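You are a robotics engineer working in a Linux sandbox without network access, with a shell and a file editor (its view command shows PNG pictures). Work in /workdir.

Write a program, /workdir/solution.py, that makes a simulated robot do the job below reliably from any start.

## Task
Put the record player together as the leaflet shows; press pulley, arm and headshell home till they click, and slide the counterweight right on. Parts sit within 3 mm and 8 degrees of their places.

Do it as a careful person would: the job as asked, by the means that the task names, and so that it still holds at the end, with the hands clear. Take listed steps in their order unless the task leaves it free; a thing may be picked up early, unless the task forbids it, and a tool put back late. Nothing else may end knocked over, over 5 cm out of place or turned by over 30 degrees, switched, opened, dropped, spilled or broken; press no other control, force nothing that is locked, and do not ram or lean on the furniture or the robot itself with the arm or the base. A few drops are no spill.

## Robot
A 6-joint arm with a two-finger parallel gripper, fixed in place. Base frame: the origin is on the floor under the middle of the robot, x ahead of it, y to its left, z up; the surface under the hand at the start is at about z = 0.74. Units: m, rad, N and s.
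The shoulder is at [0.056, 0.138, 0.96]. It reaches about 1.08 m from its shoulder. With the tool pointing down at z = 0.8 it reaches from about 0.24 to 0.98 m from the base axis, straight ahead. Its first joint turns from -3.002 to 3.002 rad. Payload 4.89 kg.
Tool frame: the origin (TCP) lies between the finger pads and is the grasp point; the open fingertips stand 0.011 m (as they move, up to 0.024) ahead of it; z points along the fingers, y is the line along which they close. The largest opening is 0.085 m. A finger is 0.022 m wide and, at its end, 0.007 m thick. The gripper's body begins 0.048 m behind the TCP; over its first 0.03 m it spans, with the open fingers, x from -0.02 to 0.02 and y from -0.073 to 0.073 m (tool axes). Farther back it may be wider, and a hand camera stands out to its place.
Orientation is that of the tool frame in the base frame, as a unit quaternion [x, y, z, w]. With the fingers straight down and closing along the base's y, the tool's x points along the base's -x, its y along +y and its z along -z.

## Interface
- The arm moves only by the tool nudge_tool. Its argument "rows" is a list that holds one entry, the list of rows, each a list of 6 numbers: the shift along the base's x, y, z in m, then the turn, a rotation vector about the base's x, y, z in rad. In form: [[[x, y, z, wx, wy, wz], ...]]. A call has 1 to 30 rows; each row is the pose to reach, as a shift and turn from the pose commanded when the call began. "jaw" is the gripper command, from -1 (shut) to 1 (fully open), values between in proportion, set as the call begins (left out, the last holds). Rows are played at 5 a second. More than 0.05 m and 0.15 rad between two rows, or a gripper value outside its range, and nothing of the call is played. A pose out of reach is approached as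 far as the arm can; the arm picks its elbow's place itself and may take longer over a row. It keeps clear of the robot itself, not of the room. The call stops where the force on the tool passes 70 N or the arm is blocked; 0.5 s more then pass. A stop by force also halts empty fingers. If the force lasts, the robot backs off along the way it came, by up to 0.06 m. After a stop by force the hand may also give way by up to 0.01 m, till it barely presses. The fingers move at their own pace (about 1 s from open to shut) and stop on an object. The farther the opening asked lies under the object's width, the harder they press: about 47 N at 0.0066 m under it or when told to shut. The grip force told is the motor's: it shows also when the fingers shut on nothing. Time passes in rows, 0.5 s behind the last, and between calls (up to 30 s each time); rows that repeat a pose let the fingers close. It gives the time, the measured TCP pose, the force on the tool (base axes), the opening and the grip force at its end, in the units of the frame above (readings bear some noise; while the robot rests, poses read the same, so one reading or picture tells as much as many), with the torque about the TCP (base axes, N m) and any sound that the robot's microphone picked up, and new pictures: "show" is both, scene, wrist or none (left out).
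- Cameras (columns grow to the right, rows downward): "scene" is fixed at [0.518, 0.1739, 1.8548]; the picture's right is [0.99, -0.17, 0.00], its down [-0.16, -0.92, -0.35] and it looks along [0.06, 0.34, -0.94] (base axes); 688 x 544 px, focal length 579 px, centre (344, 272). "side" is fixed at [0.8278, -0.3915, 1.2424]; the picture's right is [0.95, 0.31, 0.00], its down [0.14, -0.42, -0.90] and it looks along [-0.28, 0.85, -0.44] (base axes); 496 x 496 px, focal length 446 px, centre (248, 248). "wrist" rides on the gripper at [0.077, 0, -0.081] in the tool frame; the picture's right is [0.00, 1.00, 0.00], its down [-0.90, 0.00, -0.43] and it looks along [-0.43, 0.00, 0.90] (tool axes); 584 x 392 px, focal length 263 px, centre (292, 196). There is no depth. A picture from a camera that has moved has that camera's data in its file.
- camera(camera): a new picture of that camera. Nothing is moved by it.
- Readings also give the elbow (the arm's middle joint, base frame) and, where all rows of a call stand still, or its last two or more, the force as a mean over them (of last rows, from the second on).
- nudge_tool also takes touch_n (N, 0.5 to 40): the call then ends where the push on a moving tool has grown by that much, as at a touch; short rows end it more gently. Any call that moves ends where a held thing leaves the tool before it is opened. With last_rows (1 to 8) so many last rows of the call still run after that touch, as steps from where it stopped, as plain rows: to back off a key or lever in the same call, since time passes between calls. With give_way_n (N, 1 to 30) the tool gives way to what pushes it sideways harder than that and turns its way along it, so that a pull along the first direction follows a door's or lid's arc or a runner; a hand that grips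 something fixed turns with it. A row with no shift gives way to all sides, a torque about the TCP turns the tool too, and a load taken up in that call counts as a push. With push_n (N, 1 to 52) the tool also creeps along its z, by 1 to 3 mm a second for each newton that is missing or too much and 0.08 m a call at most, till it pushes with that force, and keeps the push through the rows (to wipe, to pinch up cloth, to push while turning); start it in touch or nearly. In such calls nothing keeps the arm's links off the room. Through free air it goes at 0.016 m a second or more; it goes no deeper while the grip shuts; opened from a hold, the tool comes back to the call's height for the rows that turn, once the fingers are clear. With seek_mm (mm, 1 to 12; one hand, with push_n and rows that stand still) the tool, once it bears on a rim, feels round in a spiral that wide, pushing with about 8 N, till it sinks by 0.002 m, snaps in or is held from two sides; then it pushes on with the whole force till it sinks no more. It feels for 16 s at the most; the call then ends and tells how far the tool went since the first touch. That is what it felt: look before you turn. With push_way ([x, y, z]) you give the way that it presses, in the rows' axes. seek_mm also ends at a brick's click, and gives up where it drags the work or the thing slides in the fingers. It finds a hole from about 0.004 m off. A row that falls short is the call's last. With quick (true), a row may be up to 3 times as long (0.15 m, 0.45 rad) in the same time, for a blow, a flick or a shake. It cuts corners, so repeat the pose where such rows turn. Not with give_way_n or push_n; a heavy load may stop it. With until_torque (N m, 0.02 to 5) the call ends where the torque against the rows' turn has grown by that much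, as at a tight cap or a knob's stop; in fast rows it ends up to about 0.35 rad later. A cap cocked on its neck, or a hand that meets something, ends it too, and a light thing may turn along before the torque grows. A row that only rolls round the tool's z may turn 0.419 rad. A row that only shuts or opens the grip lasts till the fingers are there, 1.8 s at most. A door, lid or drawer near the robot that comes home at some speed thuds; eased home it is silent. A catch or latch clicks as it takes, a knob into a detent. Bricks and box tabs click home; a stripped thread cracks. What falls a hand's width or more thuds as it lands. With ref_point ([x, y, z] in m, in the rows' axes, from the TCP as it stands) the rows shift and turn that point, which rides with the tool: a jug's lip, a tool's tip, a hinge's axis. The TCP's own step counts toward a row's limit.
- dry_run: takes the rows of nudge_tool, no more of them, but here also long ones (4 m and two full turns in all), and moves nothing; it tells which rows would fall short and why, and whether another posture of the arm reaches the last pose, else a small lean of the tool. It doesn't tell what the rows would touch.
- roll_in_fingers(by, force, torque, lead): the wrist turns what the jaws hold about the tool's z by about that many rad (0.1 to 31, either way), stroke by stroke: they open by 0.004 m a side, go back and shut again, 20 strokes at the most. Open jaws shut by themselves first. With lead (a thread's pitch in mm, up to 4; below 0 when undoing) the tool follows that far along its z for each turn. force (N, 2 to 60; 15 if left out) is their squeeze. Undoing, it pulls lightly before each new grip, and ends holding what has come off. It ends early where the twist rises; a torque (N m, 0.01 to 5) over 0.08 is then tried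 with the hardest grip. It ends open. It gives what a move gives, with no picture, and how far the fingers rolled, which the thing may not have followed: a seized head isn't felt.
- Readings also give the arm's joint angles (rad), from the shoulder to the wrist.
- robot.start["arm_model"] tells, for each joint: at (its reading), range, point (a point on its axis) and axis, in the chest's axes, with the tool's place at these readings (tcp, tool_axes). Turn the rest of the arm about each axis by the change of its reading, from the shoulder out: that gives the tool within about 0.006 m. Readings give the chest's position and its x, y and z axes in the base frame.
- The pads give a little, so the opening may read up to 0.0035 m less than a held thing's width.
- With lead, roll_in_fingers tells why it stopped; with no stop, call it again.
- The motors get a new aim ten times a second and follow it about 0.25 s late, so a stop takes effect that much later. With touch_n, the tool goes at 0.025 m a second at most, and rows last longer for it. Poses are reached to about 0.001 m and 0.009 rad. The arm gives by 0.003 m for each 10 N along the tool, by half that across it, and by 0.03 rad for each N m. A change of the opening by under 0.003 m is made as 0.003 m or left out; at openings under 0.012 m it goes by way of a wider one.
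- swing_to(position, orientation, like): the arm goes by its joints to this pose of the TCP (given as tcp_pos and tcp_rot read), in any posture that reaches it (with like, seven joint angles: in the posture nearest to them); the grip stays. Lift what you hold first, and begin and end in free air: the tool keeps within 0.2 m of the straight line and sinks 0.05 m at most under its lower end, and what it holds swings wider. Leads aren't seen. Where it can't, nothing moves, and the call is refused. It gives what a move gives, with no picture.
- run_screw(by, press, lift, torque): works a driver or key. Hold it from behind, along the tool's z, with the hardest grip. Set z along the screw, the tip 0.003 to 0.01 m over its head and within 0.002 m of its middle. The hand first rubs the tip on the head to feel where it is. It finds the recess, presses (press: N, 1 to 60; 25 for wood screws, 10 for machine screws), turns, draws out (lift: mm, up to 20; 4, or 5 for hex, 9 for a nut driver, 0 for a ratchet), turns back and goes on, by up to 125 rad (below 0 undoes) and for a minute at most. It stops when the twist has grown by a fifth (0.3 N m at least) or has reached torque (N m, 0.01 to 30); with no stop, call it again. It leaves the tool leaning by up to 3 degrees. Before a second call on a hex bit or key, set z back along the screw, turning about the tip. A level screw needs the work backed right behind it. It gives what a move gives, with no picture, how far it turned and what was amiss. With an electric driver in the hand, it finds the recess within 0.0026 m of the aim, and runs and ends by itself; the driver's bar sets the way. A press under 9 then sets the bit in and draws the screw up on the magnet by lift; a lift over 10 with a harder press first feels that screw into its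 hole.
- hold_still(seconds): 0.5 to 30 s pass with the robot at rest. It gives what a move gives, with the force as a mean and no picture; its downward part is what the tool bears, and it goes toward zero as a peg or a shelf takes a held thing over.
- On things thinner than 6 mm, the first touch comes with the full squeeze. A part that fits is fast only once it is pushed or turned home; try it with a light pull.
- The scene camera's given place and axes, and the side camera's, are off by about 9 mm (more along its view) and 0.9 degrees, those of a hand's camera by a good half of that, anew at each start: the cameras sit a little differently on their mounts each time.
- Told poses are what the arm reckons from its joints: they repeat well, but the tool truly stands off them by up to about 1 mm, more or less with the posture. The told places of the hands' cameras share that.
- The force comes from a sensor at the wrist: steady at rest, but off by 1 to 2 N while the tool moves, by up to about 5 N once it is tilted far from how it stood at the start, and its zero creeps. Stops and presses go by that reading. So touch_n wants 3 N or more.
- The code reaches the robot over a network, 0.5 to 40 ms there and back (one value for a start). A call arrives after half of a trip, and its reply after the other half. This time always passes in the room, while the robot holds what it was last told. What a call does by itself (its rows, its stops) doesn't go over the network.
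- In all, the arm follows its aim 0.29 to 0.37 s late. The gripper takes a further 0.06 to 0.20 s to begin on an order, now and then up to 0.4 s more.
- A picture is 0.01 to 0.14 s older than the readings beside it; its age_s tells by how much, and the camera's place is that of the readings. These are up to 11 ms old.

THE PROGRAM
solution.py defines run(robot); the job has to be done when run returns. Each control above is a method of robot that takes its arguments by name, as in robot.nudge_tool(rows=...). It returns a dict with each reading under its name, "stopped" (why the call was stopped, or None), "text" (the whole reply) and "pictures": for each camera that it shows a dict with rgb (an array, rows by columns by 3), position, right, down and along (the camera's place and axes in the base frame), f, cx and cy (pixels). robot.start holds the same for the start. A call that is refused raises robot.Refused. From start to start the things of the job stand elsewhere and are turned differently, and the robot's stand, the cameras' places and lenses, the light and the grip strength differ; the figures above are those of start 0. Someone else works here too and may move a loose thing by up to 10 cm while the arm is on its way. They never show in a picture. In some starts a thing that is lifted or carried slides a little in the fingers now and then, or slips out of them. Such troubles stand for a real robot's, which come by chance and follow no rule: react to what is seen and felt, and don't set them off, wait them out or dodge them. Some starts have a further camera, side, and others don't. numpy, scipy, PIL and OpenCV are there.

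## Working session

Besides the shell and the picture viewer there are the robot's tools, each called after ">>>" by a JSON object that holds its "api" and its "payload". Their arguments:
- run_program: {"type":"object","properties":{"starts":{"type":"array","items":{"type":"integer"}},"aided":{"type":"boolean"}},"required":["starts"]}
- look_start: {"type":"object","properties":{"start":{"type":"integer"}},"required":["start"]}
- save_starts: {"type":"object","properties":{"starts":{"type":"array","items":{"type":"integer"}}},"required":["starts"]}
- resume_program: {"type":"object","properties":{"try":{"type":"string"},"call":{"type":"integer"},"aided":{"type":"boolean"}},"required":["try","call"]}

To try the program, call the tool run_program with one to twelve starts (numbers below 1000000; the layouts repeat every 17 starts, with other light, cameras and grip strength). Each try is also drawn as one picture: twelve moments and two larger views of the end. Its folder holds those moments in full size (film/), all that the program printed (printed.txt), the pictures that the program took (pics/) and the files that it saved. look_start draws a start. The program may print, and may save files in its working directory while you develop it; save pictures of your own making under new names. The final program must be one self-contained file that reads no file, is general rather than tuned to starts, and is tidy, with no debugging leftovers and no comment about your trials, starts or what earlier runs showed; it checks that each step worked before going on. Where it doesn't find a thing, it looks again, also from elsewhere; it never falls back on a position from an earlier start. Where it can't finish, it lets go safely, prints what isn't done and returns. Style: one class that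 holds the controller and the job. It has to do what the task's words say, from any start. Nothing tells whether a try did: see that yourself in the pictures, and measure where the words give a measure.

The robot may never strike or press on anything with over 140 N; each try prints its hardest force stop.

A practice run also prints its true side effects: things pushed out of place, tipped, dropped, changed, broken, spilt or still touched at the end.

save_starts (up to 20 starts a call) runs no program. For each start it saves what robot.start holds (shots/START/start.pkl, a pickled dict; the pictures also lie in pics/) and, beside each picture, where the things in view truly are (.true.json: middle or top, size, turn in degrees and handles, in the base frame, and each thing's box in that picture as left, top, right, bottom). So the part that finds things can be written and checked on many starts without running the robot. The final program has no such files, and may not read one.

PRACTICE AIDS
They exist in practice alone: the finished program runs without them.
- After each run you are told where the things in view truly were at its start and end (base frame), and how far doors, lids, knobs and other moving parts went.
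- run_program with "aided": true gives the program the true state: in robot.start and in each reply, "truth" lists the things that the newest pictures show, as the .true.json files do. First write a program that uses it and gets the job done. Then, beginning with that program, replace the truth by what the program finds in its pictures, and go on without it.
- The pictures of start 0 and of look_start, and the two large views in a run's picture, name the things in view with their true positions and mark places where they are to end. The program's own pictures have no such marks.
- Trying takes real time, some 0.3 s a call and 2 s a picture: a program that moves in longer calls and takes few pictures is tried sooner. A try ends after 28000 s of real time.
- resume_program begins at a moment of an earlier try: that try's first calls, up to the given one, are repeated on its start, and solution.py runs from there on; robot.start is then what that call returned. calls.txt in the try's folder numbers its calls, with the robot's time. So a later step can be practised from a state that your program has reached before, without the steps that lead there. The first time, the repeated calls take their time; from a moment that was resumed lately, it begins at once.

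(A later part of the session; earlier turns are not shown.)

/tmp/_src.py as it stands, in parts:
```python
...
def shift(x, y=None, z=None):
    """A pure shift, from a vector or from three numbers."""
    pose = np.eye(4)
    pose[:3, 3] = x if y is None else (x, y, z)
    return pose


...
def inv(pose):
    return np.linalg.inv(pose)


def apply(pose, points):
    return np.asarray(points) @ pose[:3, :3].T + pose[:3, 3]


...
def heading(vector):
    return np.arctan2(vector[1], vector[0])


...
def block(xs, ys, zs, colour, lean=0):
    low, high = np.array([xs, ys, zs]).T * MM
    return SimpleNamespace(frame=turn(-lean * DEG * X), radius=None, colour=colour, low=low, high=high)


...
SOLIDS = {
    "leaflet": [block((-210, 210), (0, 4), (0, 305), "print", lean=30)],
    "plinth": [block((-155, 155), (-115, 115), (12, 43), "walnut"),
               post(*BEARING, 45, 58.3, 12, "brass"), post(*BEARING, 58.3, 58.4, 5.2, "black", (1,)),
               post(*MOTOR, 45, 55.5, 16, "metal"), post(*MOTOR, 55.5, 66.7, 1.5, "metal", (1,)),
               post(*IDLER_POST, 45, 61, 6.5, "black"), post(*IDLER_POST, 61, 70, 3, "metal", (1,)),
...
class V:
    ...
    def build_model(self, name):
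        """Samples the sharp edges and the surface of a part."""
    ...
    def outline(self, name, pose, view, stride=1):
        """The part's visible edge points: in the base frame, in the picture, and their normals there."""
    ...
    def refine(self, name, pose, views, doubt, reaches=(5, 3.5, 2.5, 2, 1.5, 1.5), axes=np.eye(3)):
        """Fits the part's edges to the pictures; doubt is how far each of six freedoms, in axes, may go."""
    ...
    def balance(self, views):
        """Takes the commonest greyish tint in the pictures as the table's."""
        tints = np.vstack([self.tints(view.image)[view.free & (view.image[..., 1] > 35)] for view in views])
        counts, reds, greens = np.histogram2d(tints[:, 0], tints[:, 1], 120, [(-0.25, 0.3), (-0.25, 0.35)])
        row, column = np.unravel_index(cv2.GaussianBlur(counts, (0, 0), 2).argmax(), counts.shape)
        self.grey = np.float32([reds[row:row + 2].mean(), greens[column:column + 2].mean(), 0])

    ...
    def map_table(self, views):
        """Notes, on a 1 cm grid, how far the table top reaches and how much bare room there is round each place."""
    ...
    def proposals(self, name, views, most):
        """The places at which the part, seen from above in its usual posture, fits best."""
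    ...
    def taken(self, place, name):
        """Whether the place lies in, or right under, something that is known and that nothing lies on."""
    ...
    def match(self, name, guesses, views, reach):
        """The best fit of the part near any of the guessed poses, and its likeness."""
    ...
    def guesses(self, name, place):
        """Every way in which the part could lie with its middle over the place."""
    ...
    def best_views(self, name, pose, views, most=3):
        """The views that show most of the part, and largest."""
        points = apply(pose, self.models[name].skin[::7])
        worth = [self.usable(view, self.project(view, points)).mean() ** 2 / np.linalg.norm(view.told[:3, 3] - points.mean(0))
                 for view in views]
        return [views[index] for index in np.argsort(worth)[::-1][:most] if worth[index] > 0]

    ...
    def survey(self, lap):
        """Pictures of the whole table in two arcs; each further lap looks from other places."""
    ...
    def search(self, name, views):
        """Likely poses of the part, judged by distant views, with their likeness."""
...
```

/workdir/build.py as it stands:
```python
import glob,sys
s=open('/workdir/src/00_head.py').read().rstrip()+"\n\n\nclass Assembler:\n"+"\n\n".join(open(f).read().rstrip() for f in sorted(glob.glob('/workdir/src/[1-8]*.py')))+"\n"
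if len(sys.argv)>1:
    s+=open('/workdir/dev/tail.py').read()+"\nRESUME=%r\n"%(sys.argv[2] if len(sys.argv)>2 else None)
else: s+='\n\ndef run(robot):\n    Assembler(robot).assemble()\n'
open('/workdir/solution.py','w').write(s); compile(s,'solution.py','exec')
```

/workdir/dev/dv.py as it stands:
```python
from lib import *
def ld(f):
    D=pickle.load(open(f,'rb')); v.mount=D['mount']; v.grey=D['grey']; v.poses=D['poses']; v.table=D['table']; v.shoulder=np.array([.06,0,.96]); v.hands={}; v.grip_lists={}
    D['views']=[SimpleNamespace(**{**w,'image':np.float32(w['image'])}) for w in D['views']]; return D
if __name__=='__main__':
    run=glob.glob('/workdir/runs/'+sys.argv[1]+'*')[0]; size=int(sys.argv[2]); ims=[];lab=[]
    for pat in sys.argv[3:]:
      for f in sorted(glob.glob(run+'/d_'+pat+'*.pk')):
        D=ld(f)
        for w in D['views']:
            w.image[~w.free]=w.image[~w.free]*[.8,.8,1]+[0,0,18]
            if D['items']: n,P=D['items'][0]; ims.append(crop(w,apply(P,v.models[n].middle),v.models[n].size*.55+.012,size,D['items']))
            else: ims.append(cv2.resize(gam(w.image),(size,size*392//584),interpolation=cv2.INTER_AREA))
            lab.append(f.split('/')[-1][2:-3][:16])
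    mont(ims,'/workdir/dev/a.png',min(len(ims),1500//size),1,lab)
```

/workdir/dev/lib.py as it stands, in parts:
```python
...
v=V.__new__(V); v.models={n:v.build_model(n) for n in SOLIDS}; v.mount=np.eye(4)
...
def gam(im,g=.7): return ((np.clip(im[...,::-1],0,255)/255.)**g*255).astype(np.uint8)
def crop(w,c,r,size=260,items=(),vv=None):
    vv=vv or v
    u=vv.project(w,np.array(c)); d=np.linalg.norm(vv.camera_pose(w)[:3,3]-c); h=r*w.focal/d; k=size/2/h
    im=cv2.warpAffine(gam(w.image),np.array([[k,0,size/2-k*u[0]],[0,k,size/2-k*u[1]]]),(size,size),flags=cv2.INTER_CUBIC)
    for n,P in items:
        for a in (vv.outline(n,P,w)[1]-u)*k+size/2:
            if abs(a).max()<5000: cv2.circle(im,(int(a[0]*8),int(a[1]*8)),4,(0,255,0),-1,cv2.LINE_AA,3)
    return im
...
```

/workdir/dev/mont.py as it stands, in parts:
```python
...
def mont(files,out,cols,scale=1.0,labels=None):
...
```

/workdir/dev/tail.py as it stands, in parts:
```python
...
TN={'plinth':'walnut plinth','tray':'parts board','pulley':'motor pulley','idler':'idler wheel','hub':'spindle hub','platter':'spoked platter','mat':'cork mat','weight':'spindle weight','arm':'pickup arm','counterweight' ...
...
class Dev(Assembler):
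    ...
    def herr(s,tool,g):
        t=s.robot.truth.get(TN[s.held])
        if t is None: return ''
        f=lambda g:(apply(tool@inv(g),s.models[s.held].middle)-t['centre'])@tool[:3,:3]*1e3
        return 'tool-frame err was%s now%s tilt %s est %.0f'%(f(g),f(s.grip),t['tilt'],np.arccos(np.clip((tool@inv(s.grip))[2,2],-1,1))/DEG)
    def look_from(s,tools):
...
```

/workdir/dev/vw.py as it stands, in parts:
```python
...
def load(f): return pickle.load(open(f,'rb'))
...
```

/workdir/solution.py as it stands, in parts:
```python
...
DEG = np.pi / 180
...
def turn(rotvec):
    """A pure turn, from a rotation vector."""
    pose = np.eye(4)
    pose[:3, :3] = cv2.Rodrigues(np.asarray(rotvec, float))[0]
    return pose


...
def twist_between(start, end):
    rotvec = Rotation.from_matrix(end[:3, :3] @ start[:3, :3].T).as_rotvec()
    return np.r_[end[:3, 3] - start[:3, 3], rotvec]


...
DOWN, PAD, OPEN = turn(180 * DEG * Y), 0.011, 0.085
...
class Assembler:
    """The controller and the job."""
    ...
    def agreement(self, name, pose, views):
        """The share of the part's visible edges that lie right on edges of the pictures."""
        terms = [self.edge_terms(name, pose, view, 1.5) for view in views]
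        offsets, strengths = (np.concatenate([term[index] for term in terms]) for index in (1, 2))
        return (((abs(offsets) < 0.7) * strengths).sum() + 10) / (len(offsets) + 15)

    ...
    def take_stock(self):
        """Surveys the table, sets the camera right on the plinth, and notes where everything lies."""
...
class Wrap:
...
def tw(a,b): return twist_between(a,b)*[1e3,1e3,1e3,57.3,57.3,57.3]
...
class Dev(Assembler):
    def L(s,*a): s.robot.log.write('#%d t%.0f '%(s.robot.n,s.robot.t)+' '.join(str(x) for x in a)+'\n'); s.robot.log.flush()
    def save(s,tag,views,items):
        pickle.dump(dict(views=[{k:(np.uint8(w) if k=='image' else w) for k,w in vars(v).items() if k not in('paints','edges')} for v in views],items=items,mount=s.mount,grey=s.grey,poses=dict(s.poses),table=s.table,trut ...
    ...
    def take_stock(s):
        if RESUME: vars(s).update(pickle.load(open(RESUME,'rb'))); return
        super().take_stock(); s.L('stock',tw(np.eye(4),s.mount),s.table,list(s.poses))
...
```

View /workdir/dev/a.png

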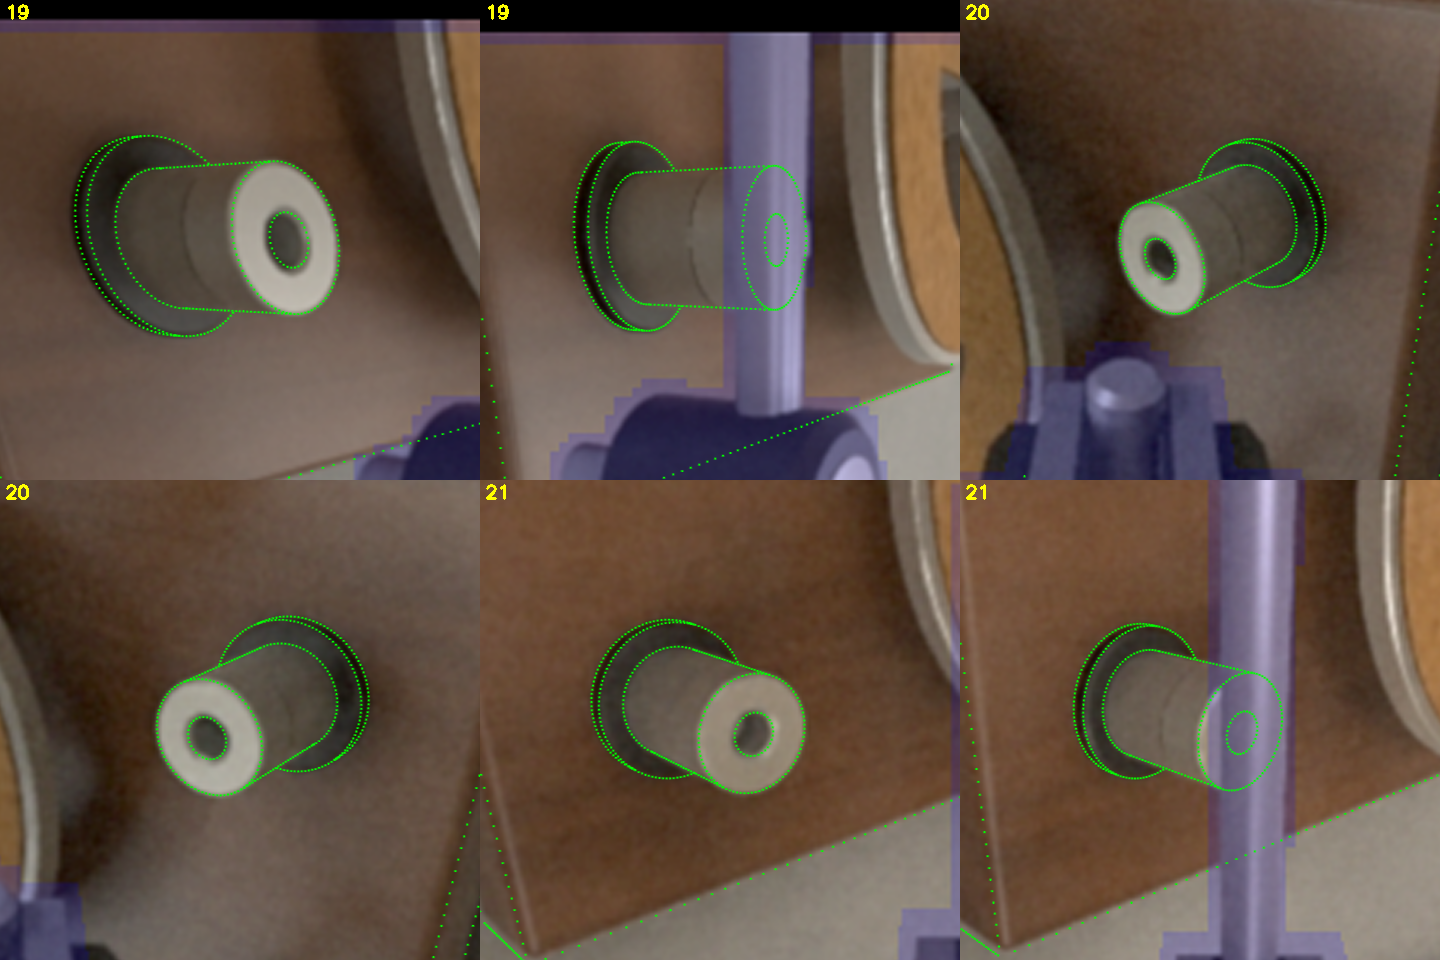

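```bash
cd /workdir; sed -n 2,19p runs/011_start22/log.txt | sed 's/  */ /g' | cut -c1-170; grep -h "inhand" runs/011_start{17,19,20,21}/log.txt | sed 's/  */ /g; s/tool-frame err//' | cut -d' ' -f4- | cut -c1-110; grep -h "creep\|misfit" runs/011_start{17,19,20,21}/log.txt | grep misfit | sed 's/  */ /g' | awk '{printf "%s %s ",$4,$5; sub(/.*misfit/,""); printf "%s; ",$0}'; cd dev; export OMP_NUM_THREADS=1 OPENBLAS_NUM_THREADS=1; cat > /tmp/a.py <<'E'
import sys; sys.path.insert(0,'/workdir/dev')
from dv import *
ims=[]
for s,n in((22,'idler'),(27,'pulley')):
    S=pickle.load(open(sorted(glob.glob('/workdir/runs/011_start%d/state_*'%s))[0],'rb'))
    D=ld(sorted(glob.glob('/workdir/runs/011_start%d/d_*survey.pk'%s))[0]); vars(v).update(S); W=D['views']
    c=np.array(D['truth'][TN[n]]['centre']); m=v.models[n].middle
    print({k:((apply(P,v.models[k].middle)-D['truth'][TN[k]]['centre'])*1e3).round().tolist() for k,P in v.poses.items() if TN[k] in D['truth']})
    v.poses.pop(n)
    for p in v.proposals(n,W,6):
        pl=apply(p,m); B=v.best_views(n,p,W)
        q,l=v.match(n,v.guesses(n,pl),B,.02); print(pl*1e3,apply(q,m)*1e3,q[2,:3],round(l,2))
    p=shift(c); B=v.best_views(n,p,W); q,l=v.match(n,v.guesses(n,c),B,.02); print('true',c,apply(q,m)*1e3,q[2,:3],l,v.taken(c,n))
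    ims+=[crop(w,c,.06,250,[(n,q)]) for w in B]
mont(ims,'/workdir/dev/a.png',6,1)
E
python3 /tmp/a.py
```

```text
#39 t105 stock [-4.5 -3.5 -8.6 0.3 -0.1 -0.4] 0.7405679309541864 ['plinth', 'leaflet', 'tray', 'platter', 'mat', 'weight', 'hub', 'idler', 'arm', 'counterweight', 'headsh
#45 t147 inspect pulley 0.78 [548.6 306.7 747.7] up [-0.0, 0.0, -1.0] truth d[-0.4 0.7 0.7] tilt 180
#45 t147 plan pulley cost 3.6 slants 30 60 w14 o24 r30 seat 0 25s
#52 t181 creep short 0.4 [1.4 0.4 0.9]
#54 t183 pick pulley [0. 0. 0. 0. 0. 0.] l 0.79 w 14.1
#57 t190 inhand 0.40 [-0.5 -0.1 0. 0. 0.1 -0. ] tool-frame err was[ 0.2 0.4 -1.2] now[-0.3 0.4 -1.1] tilt 90 est 90
#58 t194 creep short 1.7 [0.7 0.9 1.1]
#69 t210 inspect pulley 0.75 [636.3 -60.2 747.5] up [-1.0, -0.0, -0.0] truth d[-0.7 -0.2 0.5] tilt 90
#69 t210 plan pulley cost 3.4 slants 30 59 w14 o30 r30 seat 1 1s
#76 t222 creep short 0.1 [0.1 0.4 0.5]
#78 t225 pick pulley [0. 0. 0. 0. 0. 0.] l 0.83 w 13.6
#83 t233 inhand 0.73 [-0.9 0.2 0.1 -0. -0.3 -0. ] tool-frame err was[ 0.7 -0.1 -0.9] now[-0.1 0.1 -0.8] tilt 1 est 0
#83 t233 base plinth 0.70 [ 0.3 0.3 0.3 -0. 0.1 0.1]
#86 t240 creep short 5.0 [2.1 1.7 1.3]
#92 t254 creep short 7.3 [-0.3 0.1 1. ]
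 #93 t256 {'push_n': 15} n8 p[518.1 486.3 837.1] F[-3.4 -2.8 15.8] w0.0 
 #94 t258 {'push_n': 28} n8 p[518.1 486.1 835.9] F[-6.3 -4.1 28.1] w0.0 heard: snap
#103 t271 inspect pulley 0.83 [516.9 486.1 805.4] up [-0.0, -0.0, 1.0] truth d[-0.1 0.1 0.4] tilt 0 misfit [-0.6 1.1 0. ]
0.67 [-0.2 -0.2 0.1 -0. 0.1 -0. ]  was[-0. 0.1 -1.3] now[-0.3 -0.2 -1.2] tilt 0 est 0
0.89 [-0.4 0.1 0.3 -0. -0.2 -0. ]  was[-0.9 0.6 -0.4] now[-1.3 0.7 -0.2] tilt 0 est 0
0.60 [-0.4 0.1 0.3 -0.2 -0. -0. ]  was[-0.2 0.3 -0.5] now[-0.6 0.4 -0.3] tilt 0 est 0
1.03 [-0. 0.2 -0. 0.1 0. 0.1]  was[-0.3 0.3 -0.5] now[-0.3 0.6 -0.6] tilt 0 est 0
0.87 [-0.1 -0.2 0.3 0.2 -0.5 0.1]  was[ 0.1 0.5 -1.4] now[ 0. 0.3 -1.2] tilt 1 est 1
0.64 [-0.4 -0.1 0. 0. 0.3 -0. ]  was[-0.3 0.2 -0. ] now[-0.8 0.1 0. ] tilt 0 est 1
0.43 [-0.6 0.4 0.1 0. 0.5 -0. ]  was[ 0.1 -0.6 -1.3] now[-0.4 -0.2 -0.9] tilt 0 est 1
0.71 [-0.4 -0.4 0.3 0. -0.2 0. ]  was[-0.5 0. -0.9] now[-0.9 -0.3 -0.6] tilt 89 est 90
0.76 [-0. -0.3 0.2 0.1 -0.1 0. ]  was[-0.5 0.4 -0.9] now[-0.5 0.1 -0.7] tilt 90 est 0
0.68 [-0.6 0. 0.1 -0. 0.1 0. ]  was[-0.1 -0.2 0.3] now[-0.7 -0.2 0.4] tilt 1 est 0
0.88 [-1.4 0.4 0.3 -0.1 -0.1 0. ]  was[ 0.9 -0.6 -0.5] now[-0.4 -0.2 -0.2] tilt 1 est 0
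0.75 [-0.1 0.2 0.3 0.2 0.1 -0. ]  was[-0.1 0.1 -0.2] now[-0.2 0.4 0.1] tilt 0 est 0
1.02 [-0.1 0.2 -0.1 0.1 0.2 -0.4]  was[-0. -0.9 -0.5] now[-0.2 -0.7 -0.6] tilt 0 est 0
0.97 [ 0.1 0.3 -0.3 0.1 -0. -0.6]  was[-0.1 -0.7 -0.2] now[-0. -0.4 -0.5] tilt 0 est 0
0.82 [-0.4 0.3 0.2 0. 0.8 -0. ]  was[ 0.3 -0.4 0.8] now[-0.3 -0. 1. ] tilt 0 est 1
0.94 [ 0.3 -0.9 0.3 -0. 0.3 -0.1]  was[ 0.7 0.7 -1.1] now[ 1.1 -0.2 -1. ] tilt 0 est 0
0.80 [-0.5 0.4 -0.2 -0. 0.2 -0. ]  was[-0.5 -0.4 1.1] now[-0.9 0.1 1. ] tilt 90 est 90
0.81 [ 0.1 -0.1 -0.2 -0. -0.1 -0. ]  was[-1.6 0.3 0.3] now[-1.5 0.2 0. ] tilt 90 est 90
0.65 [-0.1 0.3 0.4 -0. 0.7 0. ]  was[-0.4 -0.6 -1. ] now[-0.5 -0.3 -0.4] tilt 90 est 1
0.65 [-0. 0.7 0.1 0. 0.1 -0. ]  was[ 0.5 -0.4 0.5] now[0.4 0.3 0.6] tilt 0 est 0
0.82 [-0.7 0.3 0.4 -0. -0.1 0. ]  was[ 0.6 -0.1 0.5] now[-0.1 0.3 0.9] tilt 0 est 0
0.65 [-0.1 0.5 0.2 0. -0.2 0. ]  was[0.4 0. 0.6] now[0.4 0.5 0.8] tilt 0 est 0
1.02 [ 0.8 0.6 -0.1 -0. -0. 0. ]  was[-1. -0.4 0.8] now[-0.2 0.3 0.7] tilt 1 est 1
0.91 [ 0. 0.3 -0.1 -0. 0. 0.2]  was[0.5 0.1 0.8] now[0.6 0.3 0.8] tilt 0 est 0
0.76 [-0.5 0.4 0.5 0. 0.6 -0. ]  was[ 0. -0.4 0.7] now[-0.6 -0. 1.2] tilt 0 est 1
0.43 [-0.6 0.3 0. -0. 0.5 -0.2]  was[-1. -1.1 0.1] now[-1.5 -0.7 0.4] tilt 2 est 0
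0.66 [-0.4 -0.2 0.1 -0. -0. -0. ]  was[ 0.6 0.1 -0.3] now[ 0.2 -0.1 -0.2] tilt 0 est 0
0.87 [-0.6 0.3 0.1 -0. -0.2 -0. ]  was[ 0.5 0.2 -0.1] now[-0. 0.5 -0. ] tilt 0 est 0
0.70 [-0.1 0.1 0.3 0.2 0.5 -0. ]  was[-0.2 0.4 -0.2] now[-0.5 0.6 0.1] tilt 1 est 1
1.01 [ 0.4 0.2 0.3 0. 0.1 -0. ]  was[-0.1 0.2 -1.5] now[ 0.3 0.4 -1.1] tilt 0 est 0
0.93 [-0.5 -0. 0.1 -0. -0. 0.2]  was[ 0.3 -0.4 -0.1] now[-0.2 -0.4 -0.1] tilt 0 est 0
0.76 [-0.7 0. 0.3 -0. 0.7 0. ]  was[ 0.3 0. -0.8] now[-0.6 0.1 -0.5] tilt 0 est 1
0.68 [-0.5 -0.7 -0.3 -0. -0.1 0.1]  was[-0.7 0.4 0.1] now[-1.2 -0.3 -0.2] tilt 2 est 1
pulley 0.85  [-0.2 0.1 0. ]; idler 0.96  [-0. 0.1 0. ]; hub 1.03  [0.3 0.3 0.3]; platter 1.17  [-0.4 0.7 0.5]; mat 1.09  [-0.5 0.6 0.4]; weight 0.79  [-0.3 0.6 0. ]; arm 0.97  [-0.7 0.7 0.1]; counterweight 0.64  [0. 0.3 0.8]; headshell 0.74  [0.3 0.2 0.4]; pulley 0.82  [-0.1 0.6 0.1]; idler 0.88  [0.1 0.3 0.1]; hub 0.97  [0.7 0.5 0.1]; platter 1.08  [0.1 1.2 0.1]; mat 1.08  [1.1 0.7 0.1]; weight 0.77  [1.2 0.8 0.1]; arm 0.88  [1. 0.7 0.5]; counterweight 0.66  [-0.6 0.3 0.8]; headshell 0.69  [0.4 0.3 0.2]; pulley 0.84  [0.6 0.1 0.1]; idler 0.89  [0.2 0.4 0.1]; hub 1.01  [0.3 0.5 0.1]; platter 1.17  [-0. 0.6 0.2]; mat 1.11  [0.3 0.7 0. ]; weight 0.76  [0.4 0.3 0. ]; arm 0.29  [-26. 1.4 29.3]; arm 0.30  [-25.6 1. 28.7]; arm 0.30  [-28. 1.6 27.6]; arm 0.30  [-28. 1.4 24.9]; arm 0.29  [-25.8 1.1 29.5]; arm 0.30  [-31.3 1.5 25.2]; pulley 0.83  [0.7 0.2 0.1]; idler 0.93  [0.6 0.1 0.1]; hub 1.04  [0.6 0.2 0.2]; platter 1.17  [-0.4 0.7 0.2]; mat 1.10  [-0.4 0.5 0.2]; weight 0.80  [-0.3 0.4 0.1]; arm 0.48  [-25.6 18.8 1.2]; arm 0.47  [-28.2 19.3 0.3]; arm 0.46  [-26.2 18.8 0.6]; arm 0.46  [-25.5 18.9 1. ]; {'plinth': [-1.0, -0.0, 6.0], 'leaflet': [-16.0, -116.0, 0.0], 'tray': [-0.0, -0.0, 2.0], 'platter':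 [0.0, -1.0, 0.0], 'mat': [1.0, -1.0, 0.0], 'weight': [-71.0, -238.0, 14.0], 'hub': [-1.0, -1.0, 1.0], 'idler': [-548.0, 365.0, 24.0], 'arm': [-0.0, 0.0, 0.0], 'counterweight': [-1.0, -0.0, 2.0], 'headshell': [-0.0, 0.0, 1.0], 'pulley': [-1.0, -1.0, 3.0]}
[ 72.5  645.   783.99] [ 75.   644.79 786.63] [-0.5   0.11  0.86] 0.47
[ 67.5  280.   744.27] [ 69.88 276.47 752.96] [-0.13 -0.11  0.98] 0.43
[ 47.5  300.   744.27] [ 68.9  278.73 749.41] [-0.44 -0.04  0.9 ] 0.45
[105.   697.5  783.99] [114.04 687.79 779.  ] [-0.26 -0.07  0.96] 0.43
[112.5  617.5  783.99] [117.57 605.13 782.34] [-0.19  0.07  0.98] 0.35
[797.5  145.   744.27] [815.97 158.43 751.65] [-0.36  0.11  0.93] 0.3
true [0.62 0.28 0.76] [623.33 279.9  764.79] [-0.01 -0.04  1.  ] 0.9463922043826853 True
{'plinth': [-1.0, 0.0, 6.0], 'leaflet': [-16.0, -3.0, -6.0], 'tray': [-1.0, -0.0, -1.0], 'platter': [0.0, -0.0, -0.0], 'mat': [-0.0, -1.0, -0.0], 'weight': [-1.0, -1.0, 0.0], 'hub': [-2.0, -1.0, 0.0], 'idler': [-1.0, -1.0, -1.0], 'arm': [-0.0, -2.0, -1.0], 'counterweight': [-0.0, -1.0, 0.0], 'headshell': [-2.0, -2.0, 1.0], 'pulley': [-437.0, 178.0, -3.0]}
[510.   157.5  747.25] [510.27 157.72 746.27] [-0.14 -0.12  0.98] 0.45
[-105.    787.5   747.25] [-119.85  792.58  746.78] [-1.    0.    0.01] 0.54
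[ 570.   -150.    747.25] [ 569.73 -157.48  747.63] [-0.99  0.01  0.15] 0.32
[ 77.5  337.5  747.25] [ 74.52 336.61 744.23] [ 0.16 -0.08 -0.98] 0.51
[212.5  732.5  747.25] [207.9  728.95 745.3 ] [-0.99  0.01  0.14] 0.28
[325.   667.5  747.25] [324.55 664.41 751.52] [-1.    0.    0.06] 0.28
true [0.51 0.16 0.75] [510.21 157.72 746.32] [-0.14 -0.12  0.98] 0.4513294066206394 False
```

View /workdir/dev/a.png

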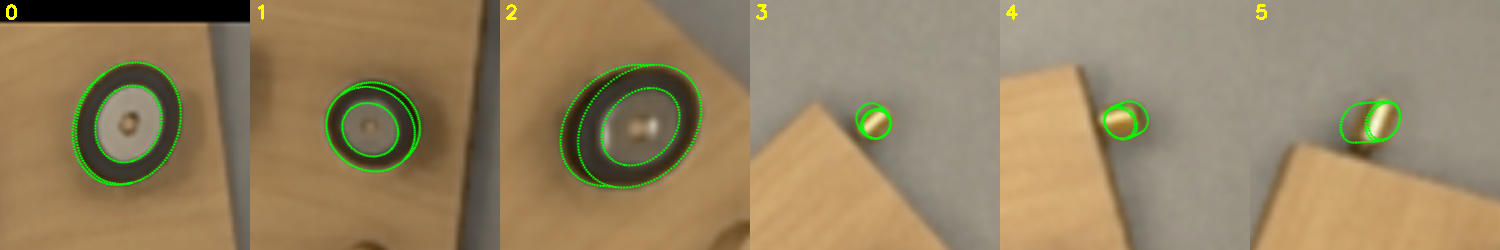

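```bash
cd /workdir; cat > dev/stock_tail.py <<'E'

class Stock(Dev):
    def survey(s,lap):
        s.sv=Assembler.survey(s,lap); return s.sv
    def set_camera(s):
        r=super().set_camera(); s.L('cal',r,tw(np.eye(4),s.mount),[round(s.agreement('plinth',s.poses['plinth'],[w]),2) for w in s.views])
        s.poses={'plinth':s.poses['plinth']}; s.save('stock',s.sv,[])
        for az in range(-60,121,20):
            line=[]
            for z in(.8,.9,1.0,1.1):
              for yaw in(0,1.57,-1.57,2.9):
                lo=None
                for r in np.arange(.42,.25,-.02):
                    T=shift(s.shoulder*[1,1,0])@turn(az*DEG*Z)@shift(r,0,z)@turn(yaw*Z)@DOWN
                    if not os.getcwd().endswith('t34'): raise SystemExit
                    t=s.robot.r.dry_run(rows=[[twist_between(s.tool,T).tolist()]])['text']
                    if 'body' in t or 'itself' in t: lo=r; break
                line.append('%.2f'%(lo or 0))
            s.L('az',az,' '.join(line),t[:100] if az==0 else '')
        raise SystemExit
def run(robot):
    try: Stock(Wrap(robot)).take_stock()
    except SystemExit: pass
E
python3 build.py dev; cat dev/stock_tail.py >> solution.py
```

```text
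(no output)
```

>>> {"api": "run_program", "payload": {"starts": [34,35,40,41,42], "aided": true}}

```text
start 34: the program ran to its end; ended at 101 s after 1323 calls; force stops 0; side effects: none; picture: runs/012_start34/film.png
truly, at the start (base frame, m): walnut plinth middle [0.431, 0.409, 0.793], turned 29.0 degrees; spoked platter middle [0.3, 0.721, 0.775], turned -32.0 degrees; cork mat middle [0.414, 0.904, 0.771], turned -32.0 degrees; spindle hub middle [0.679, 0.576, 0.767], turned 86.0 degrees; idler wheel middle [0.675, 0.308, 0.763], turned -45.0 degrees; spindle weight middle [0.891, 0.415, 0.762], turned 151.0 degrees; counterweight middle [0.838, 0.364, 0.766], turned -45.0 degrees; motor pulley middle [0.558, 0.175, 0.747], turned 70.0 degrees; pickup arm middle [0.855, 0.191, 0.752], turned -22.0 degrees; headshell middle [0.731, 0.249, 0.759], turned -45.0 degrees
truly, at the end (base frame, m): walnut plinth middle [0.431, 0.409, 0.793], turned 29.0 degrees; spoked platter middle [0.3, 0.721, 0.775], turned -32.0 degrees; cork mat middle [0.414, 0.904, 0.771], turned -32.0 degrees; spindle hub middle [0.679, 0.576, 0.767], turned 86.0 degrees; idler wheel middle [0.675, 0.308, 0.763], turned -45.0 degrees; spindle weight middle [0.891, 0.415, 0.762], turned 151.0 degrees; counterweight middle [0.838, 0.364, 0.766], turned -45.0 degrees; motor pulley middle [0.558, 0.175, 0.747], turned 70.0 degrees; pickup arm middle [0.855, 0.191, 0.752], turned -22.0 degrees; headshell middle [0.731, 0.249, 0.759], turned -45.0 degrees; peg stand middle [0.357, 0.812, 0.76], turned -32.0 degrees; parts board middle [0.767, 0.294, 0.762], turned -45.0 degrees; record player leaflet middle [0.804, 0.723, 0.873], turned -45.0 degrees

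start 35: the program ran to its end; ended at 86 s after 39 calls; force stops 0; side effects: none; picture: runs/012_start35/film.png
truly, at the start (base frame, m): walnut plinth middle [0.519, 0.048, 0.793], turned 13.0 degrees; spoked platter middle [0.614, 0.357, 0.775], turned -85.0 degrees; cork mat middle [0.829, 0.376, 0.771], turned -85.0 degrees; spindle hub middle [0.837, -0.375, 0.767], turned -88.0 degrees; idler wheel middle [0.588, -0.193, 0.763], turned -93.0 degrees; spindle weight middle [0.768, -0.178, 0.767], turned -138.0 degrees; counterweight middle [0.739, -0.276, 0.766], turned -93.0 degrees; motor pulley middle [0.457, -0.253, 0.747], turned -155.0 degrees; pickup arm middle [0.673, -0.348, 0.771], turned -93.0 degrees; headshell middle [0.582, -0.275, 0.759], turned -93.0 degrees; parts board middle [0.639, -0.271, 0.762], turned -93.0 degrees
truly, at the end (base frame, m): walnut plinth middle [0.519, 0.048, 0.793], turned 13.0 degrees; spoked platter middle [0.614, 0.357, 0.775], turned -85.0 degrees; cork mat middle [0.829, 0.376, 0.771], turned -85.0 degrees; spindle hub middle [0.837, -0.375, 0.767], turned -88.0 degrees; idler wheel middle [0.588, -0.193, 0.763], turned -93.0 degrees; spindle weight middle [0.768, -0.178, 0.767], turned -138.0 degrees; counterweight middle [0.739, -0.276, 0.766], turned -93.0 degrees; motor pulley middle [0.457, -0.253, 0.747], turned -155.0 degrees; pickup arm middle [0.673, -0.348, 0.771], turned -93.0 degrees; headshell middle [0.582, -0.275, 0.759], turned -93.0 degrees; peg stand middle [0.722, 0.366, 0.76], turned -85.0 degrees; parts board middle [0.639, -0.271, 0.762], turned -93.0 degrees; record player leaflet middle [0.945, -0.125, 0.873], turned -92.0 degrees

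start 40: the program ran to its end; ended at 92 s after 39 calls; force stops 0; side effects: none; picture: runs/012_start40/film.png
truly, at the start (base frame, m): walnut plinth middle [0.512, 0.015, 0.793], turned 174.0 degrees; spoked platter middle [0.516, 0.343, 0.775], turned -84.0 degrees; cork mat middle [0.731, 0.365, 0.771], turned -84.0 degrees; spindle hub middle [0.913, -0.287, 0.767], turned 147.0 degrees; idler wheel middle [0.584, -0.25, 0.763], turned -90.0 degrees; spindle weight middle [0.769, -0.216, 0.767], turned -4.0 degrees; counterweight middle [0.738, -0.326, 0.766], turned -90.0 degrees; motor pulley middle [0.463, -0.139, 0.747], turned 177.0 degrees; pickup arm middle [0.707, -0.434, 0.758], turned -33.0 degrees; headshell middle [0.581, -0.332, 0.759], turned -90.0 degrees; parts board middle [0.638, -0.325, 0.762], turned -90.0 degrees
truly, at the end (base frame, m): walnut plinth middle [0.512, 0.015, 0.793], turned 174.0 degrees; spoked platter middle [0.516, 0.343, 0.775], turned -84.0 degrees; cork mat middle [0.731, 0.365, 0.771], turned -84.0 degrees; spindle hub middle [0.913, -0.287, 0.767], turned 147.0 degrees; idler wheel middle [0.584, -0.25, 0.763], turned -90.0 degrees; spindle weight middle [0.769, -0.216, 0.767], turned -4.0 degrees; counterweight middle [0.738, -0.326, 0.766], turned -90.0 degrees; motor pulley middle [0.463, -0.139, 0.747], turned 177.0 degrees; pickup arm middle [0.707, -0.434, 0.758], turned -33.0 degrees; headshell middle [0.581, -0.332, 0.759], turned -90.0 degrees; peg stand middle [0.623, 0.354, 0.76], turned -84.0 degrees; parts board middle [0.638, -0.325, 0.762], turned -90.0 degrees; record player leaflet middle [0.984, -0.026, 0.873], turned -91.0 degrees

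start 41: the program ran to its end; ended at 92 s after 39 calls; force stops 0; side effects: none; picture: runs/012_start41/film.png
truly, at the start (base frame, m): walnut plinth middle [0.504, 0.317, 0.793], turned -134.0 degrees; spoked platter middle [0.241, 0.49, 0.775], turned -50.0 degrees; cork mat middle [0.408, 0.628, 0.771], turned -50.0 degrees; spindle hub middle [0.822, 0.188, 0.777], turned -10.0 degrees; idler wheel middle [0.732, 0.106, 0.763], turned -57.0 degrees; spindle weight middle [0.789, 0.353, 0.757], turned -7.0 degrees; counterweight middle [0.903, 0.127, 0.766], turned -57.0 degrees; motor pulley middle [0.725, 0.219, 0.747], turned 50.0 degrees; pickup arm middle [0.875, 0.031, 0.759], turned -62.0 degrees; headshell middle [0.775, 0.036, 0.759], turned -57.0 degrees; parts board middle [0.819, 0.072, 0.762], turned -57.0 degrees
truly, at the end (base frame, m): walnut plinth middle [0.504, 0.317, 0.793], turned -134.0 degrees; spoked platter middle [0.241, 0.49, 0.775], turned -50.0 degrees; cork mat middle [0.408, 0.628, 0.771], turned -50.0 degrees; spindle hub middle [0.822, 0.188, 0.777], turned -10.0 degrees; idler wheel middle [0.732, 0.106, 0.763], turned -57.0 degrees; spindle weight middle [0.789, 0.353, 0.757], turned -7.0 degrees; counterweight middle [0.903, 0.127, 0.766], turned -57.0 degrees; motor pulley middle [0.725, 0.219, 0.747], turned 50.0 degrees; pickup arm middle [0.875, 0.031, 0.759], turned -62.0 degrees; headshell middle [0.775, 0.036, 0.759], turned -57.0 degrees; peg stand middle [0.325, 0.559, 0.76], turned -50.0 degrees; record player leaflet middle [0.814, 0.644, 0.873], turned -49.0 degrees

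start 42: the program ran to its end; ended at 88 s after 38 calls; force stops 0; side effects: none; picture: runs/012_start42/film.png
truly, at the start (base frame, m): walnut plinth middle [0.514, 0.564, 0.793], turned -55.0 degrees; spoked platter middle [0.256, 0.729, 0.775], turned -39.0 degrees; cork mat middle [0.392, 0.896, 0.771], turned -39.0 degrees; spindle hub middle [0.638, 0.351, 0.777], turned -6.0 degrees; idler wheel middle [0.687, 0.408, 0.763], turned -46.0 degrees; spindle weight middle [0.815, 0.56, 0.767], turned -63.0 degrees; counterweight middle [0.85, 0.462, 0.766], turned -46.0 degrees; motor pulley middle [0.586, 0.26, 0.747], turned -29.0 degrees; pickup arm middle [0.897, 0.31, 0.754], turned 33.0 degrees; headshell middle [0.742, 0.348, 0.759], turned -46.0 degrees
truly, at the end (base frame, m): walnut plinth middle [0.514, 0.564, 0.793], turned -55.0 degrees; spoked platter middle [0.256, 0.729, 0.775], turned -39.0 degrees; cork mat middle [0.392, 0.896, 0.771], turned -39.0 degrees; spindle hub middle [0.638, 0.351, 0.777], turned -6.0 degrees; idler wheel middle [0.687, 0.408, 0.763], turned -46.0 degrees; spindle weight middle [0.815, 0.56, 0.767], turned -63.0 degrees; counterweight middle [0.85, 0.462, 0.766], turned -46.0 degrees; motor pulley middle [0.586, 0.26, 0.747], turned -29.0 degrees; pickup arm middle [0.897, 0.31, 0.754], turned 33.0 degrees; headshell middle [0.742, 0.348, 0.759], turned -46.0 degrees; peg stand middle [0.324, 0.812, 0.76], turned -39.0 degrees; record player leaflet middle [0.824, 0.783, 0.873], turned -46.0 degrees; parts board middle [0.778, 0.393, 0.762], turned -46.0 degrees
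```

```bash
cd /workdir; grep -h "cal " runs/012_*/log.txt | sed 's/np.float32//g; s/np.float64//g' | cut -c1-150; grep "az " runs/012_start34/log.txt | cut -c10-200; cat > dev/ts.py <<'E'
from dv import *
import gc
def sets():
    for d in sorted(glob.glob('/workdir/runs/01[0-9]_*')+glob.glob('/workdir/runs/0[2-9]?_*')):
        f=glob.glob(d+'/d_*stock.pk'); S=sorted(glob.glob(d+'/state_*'))
        if f: yield d,f[0],None
        elif S and glob.glob(d+'/d_02*survey.pk') and '010_start11' not in d: yield d,sorted(glob.glob(d+'/d_*survey.pk'))[0],S[0]
def load(d,f,S):
    D=ld(f)
    if S:
        S=pickle.load(open(S,'rb')); v.mount=S['mount']; v.table=S['table']; v.poses={'plinth':S['poses']['plinth']}
    v.done=[]; v.balance(D['views']); v.map_table(D['views']); return D
if __name__=='__main__':
    ims=[];lab=[]
    for d,f,S in sets():
        D=load(d,f,S); W=D['views']; t=D['truth'].get(TN['leaflet'])
        r=list(v.search('leaflet',W)); P,l=max(r,key=lambda e:e[1]); m=v.models['leaflet'].middle
        print(d[-11:],[round(x[1],2) for x in r],(apply(P,m)-t['centre'])*1e3,round(heading(P[:3,0])/DEG-t['yaw']),t['size'],flush=True)
        if d[-2:] in('22','34','21'):
            for w in v.best_views('leaflet',P,W):
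                im=gam(w.image).copy(); im[~w.free]//=2
                for a in v.outline('leaflet',P,w)[1]: cv2.circle(im,(int(a[0]),int(a[1])),1,(0,255,0),-1)
                ims.append(im); lab.append(d[-2:])
    mont(ims,'/workdir/dev/a.png',3,.8,lab)
E
cd dev; export OMP_NUM_THREADS=1 OPENBLAS_NUM_THREADS=1; python3 ts.py
```

```text
#39 t86 cal True [ -2.7   1.2 -12.9   0.3  -0.1  -0.4] [(0.74), (0.77), (0.72), (0.82), (0.76), (0.83)]
#39 t86 cal True [ 1.1 -2.7 -3.  -0.3 -0.2  0.2] [(0.77), (0.82), (0.77), (0.79), (0.79), (0.86)]
#39 t92 cal True [ 0.1 -2.   3.6  0.6  0.1 -0. ] [(0.84), (0.79), (0.68), (0.76), (0.76), (0.84)]
#39 t92 cal True [ 3.  -0.4 -4.6  0.1 -0.1  0.6] [(0.79), (0.79), (0.73), (0.65), (0.81), (0.78)]
#38 t88 cal True [ 8.1  1.9  1.6 -0.3  0.3 -0.2] [(0.88), (0.86), (0.85), (0.81), (0.86), (0.76)]
z -60 0.34 0.36 0.34 0.32 0.28 0.28 0.26 0.00 0.00 0.00 0.00 0.00 0.00 0.00 0.00 0.00 
z -40 0.28 0.28 0.28 0.26 0.00 0.00 0.00 0.00 0.00 0.00 0.00 0.00 0.00 0.00 0.00 0.00 
z -20 0.26 0.26 0.26 0.26 0.00 0.00 0.00 0.00 0.00 0.00 0.00 0.00 0.00 0.00 0.00 0.00 
z 0 0.26 0.00 0.26 0.26 0.00 0.00 0.00 0.00 0.00 0.00 0.00 0.00 0.00 0.00 0.00 0.00 every row is in reach
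z 20 0.26 0.00 0.26 0.26 0.00 0.00 0.00 0.00 0.00 0.00 0.00 0.00 0.00 0.00 0.00 0.00 
z 40 0.26 0.00 0.26 0.26 0.00 0.00 0.00 0.00 0.00 0.00 0.00 0.00 0.00 0.00 0.00 0.00 
z 60 0.26 0.00 0.26 0.00 0.00 0.00 0.00 0.00 0.34 0.00 0.34 0.34 0.36 0.00 0.36 0.36 
z 80 0.00 0.00 0.26 0.26 0.00 0.00 0.32 0.32 0.00 0.00 0.36 0.36 0.00 0.00 0.38 0.38 
z 100 0.00 0.00 0.26 0.26 0.00 0.00 0.34 0.34 0.00 0.00 0.38 0.38 0.00 0.00 0.42 0.42 
z 120 0.00 0.00 0.26 0.26 0.00 0.00 0.38 0.38 0.00 0.00 0.42 0.42 0.00 0.00 0.42 0.42 
010_start10 [np.float64(0.41), np.float64(0.7)] [-18.14  -8.95   5.88] -3 [0.42, 0.193, 0.265]
/010_start5 [np.float64(0.41), np.float64(0.59), np.float64(0.35), np.float64(0.39), np.float64(0.36), np.float64(0.57)] [ -18.07 -109.45    0.91] 198 [0.42, 0.193, 0.265]
011_start17 [np.float64(0.31), np.float64(0.88)] [-14.01 -13.54   3.73] 0 [0.42, 0.193, 0.265]
011_start19 [np.float64(0.41), np.float64(0.72)] [-21.98   6.43  10.96] -3 [0.42, 0.193, 0.265]
011_start20 [np.float64(0.71)] [-19.96  -6.92   3.83] 0 [0.42, 0.193, 0.265]
011_start21 [np.float64(0.39), np.float64(0.81)] [-22.    -1.74  14.14] 2 [0.42, 0.193, 0.265]
011_start22 [np.float64(0.4), np.float64(0.59), np.float64(0.34), np.float64(0.39), np.float64(0.38), np.float64(0.63)] [ -15.23 -116.2    -0.06] 198 [0.42, 0.193, 0.265]
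011_start27 [np.float64(0.41), np.float64(0.74)] [-16.48  -3.23  -5.87] -1 [0.42, 0.193, 0.265]
012_start34 [np.float64(0.41), np.float64(0.74)] [-24.37  -6.55   6.74] 0 [0.42, 0.193, 0.265]
012_start35 [np.float64(0.88)] [-15.61   0.93  -5.51] 2 [0.42, 0.193, 0.265]
012_start40 [np.float64(0.41), np.float64(0.99)] [-18.89   1.38   4.57] 0 [0.42, 0.193, 0.265]
012_start41 [np.float64(0.41), np.float64(0.6), np.float64(0.42), np.float64(0.39), np.float64(0.33), np.float64(0.65)] [-781.4   274.69   -3.55] -86 [0.42, 0.193, 0.265]
012_start42 [np.float64(0.43), np.float64(0.39), np.float64(0.41), np.float64(0.81)] [-25.69 -20.53   7.43] 3 [0.42, 0.193, 0.265]
```

View /workdir/dev/a.png

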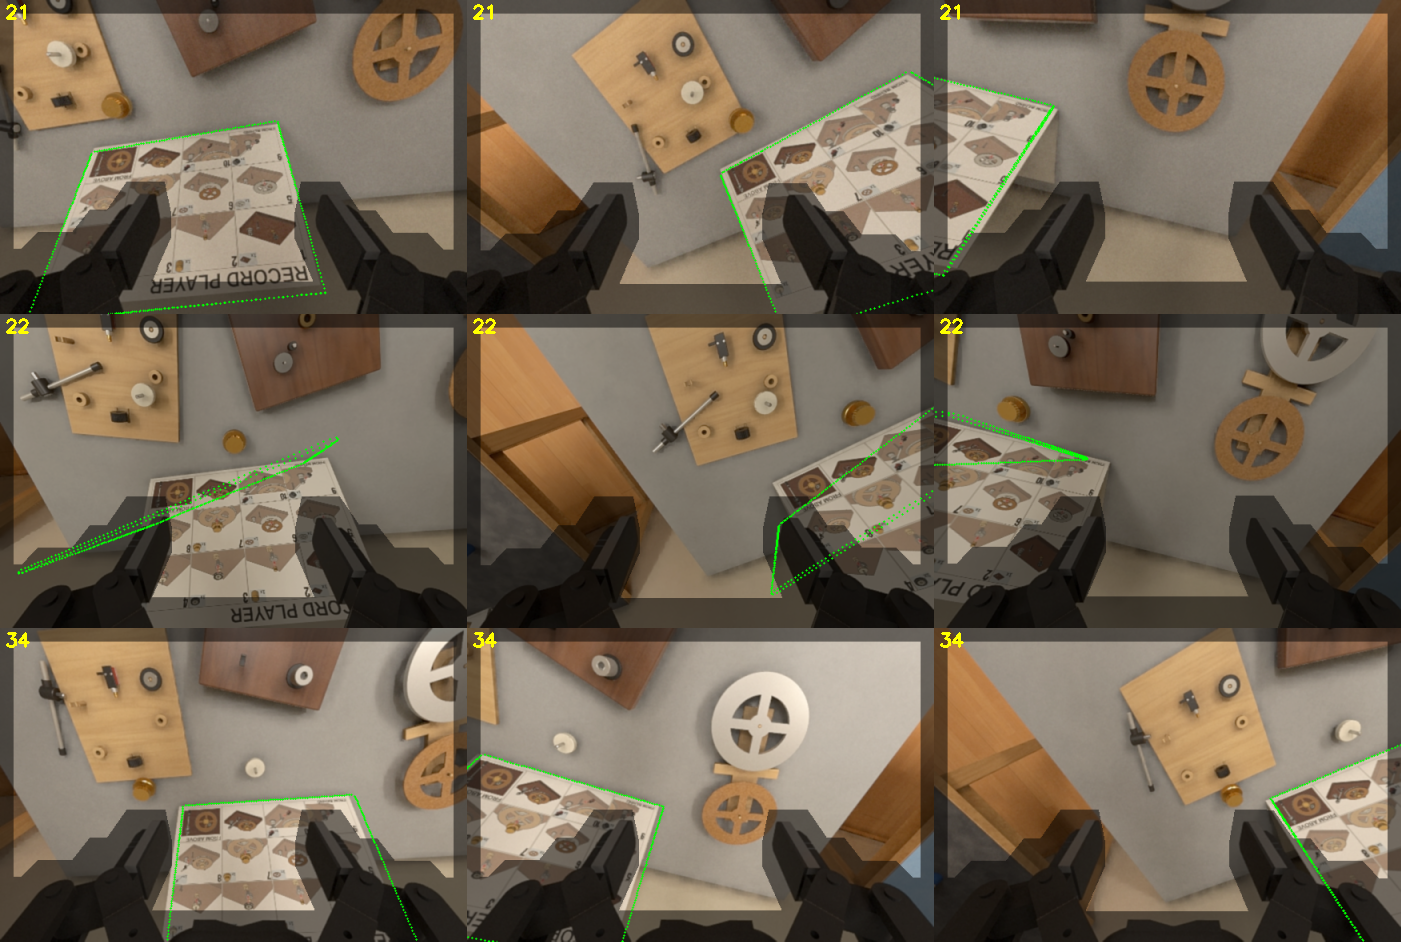

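```bash
cd /workdir/dev; export OMP_NUM_THREADS=1 OPENBLAS_NUM_THREADS=1; cat > /tmp/a.py <<'E'
import sys; sys.path.insert(0,'/workdir/dev')
from ts import *
DS=[]
for d,f,S in list(sets())[1::2]:
    D=ld(f); t=D['truth'][TN['leaflet']]
    if S: v.mount=pickle.load(open(S,'rb'))['mount']
    P=shift(*t['centre'][:2],.74)@turn(t['yaw']*DEG*Z)@shift(0,-.0965,0)
    DS.append((v.mount,P,v.best_views('leaflet',P,D['views'],4))); print(round(t['yaw']+90-heading(np.array(t['centre'])-v.shoulder)/DEG),end=' ')
def score(lean,L,hw):
    SOLIDS['leaflet']=[block((-hw,hw),(0,1),(0,L),'print',lean=lean)]; v.models['leaflet']=v.build_model('leaflet'); s=[];e=[]
    for v.mount,P,W in DS:
        Q=v.refine('leaflet',P,W,[.003,.003,1e-5,1e-5,1e-5,.02],(8,5,3,2,1.5)); s.append(v.agreement('leaflet',Q,W)); e.append((inv(P)@Q)[:3,3]*1e3)
    return np.mean(s),np.mean(e,0),np.std(e,0)
for lean in(24,26,28,30,32):
    for L in(290,297,304): print(lean,L,*score(lean,L,210))
E
python3 /tmp/a.py
```

```text
7 -1 14 -6 6 0 24 290 0.6600165 [-0.33  1.98  0.  ] [1.21 1.16 0.  ]
24 297 0.66578066 [-0.33  2.    0.  ] [1.21 1.15 0.  ]
24 304 0.67331815 [-0.32  1.96  0.  ] [1.21 1.19 0.  ]
26 290 0.6826392 [-0.24  1.94  0.  ] [1.18 1.17 0.  ]
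26 297 0.70334035 [-0.23  1.92  0.  ] [1.18 1.18 0.  ]
26 304 0.69939226 [-0.23  1.95  0.  ] [1.17 1.17 0.  ]
28 290 0.72084373 [-0.16  1.82  0.  ] [1.26 1.21 0.  ]
28 297 0.73940253 [-0.17  1.83  0.  ] [1.25 1.22 0.  ]
28 304 0.75113136 [-0.16  1.83  0.  ] [1.25 1.22 0.  ]
30 290 0.66420525 [-0.05  1.66  0.  ] [1.77 1.4  0.  ]
30 297 0.67933685 [-0.04  1.67  0.  ] [1.8  1.37 0.  ]
30 304 0.687687 [-0.05  1.7   0.  ] [1.79 1.34 0.  ]
32 290 0.660551 [0.23 1.88 0.  ] [3.1  1.29 0.  ]
32 297 0.6733542 [0.2  1.87 0.  ] [3.08 1.28 0.  ]
32 304 0.67668253 [0.19 1.88 0.  ] [3.08 1.29 0.  ]
```

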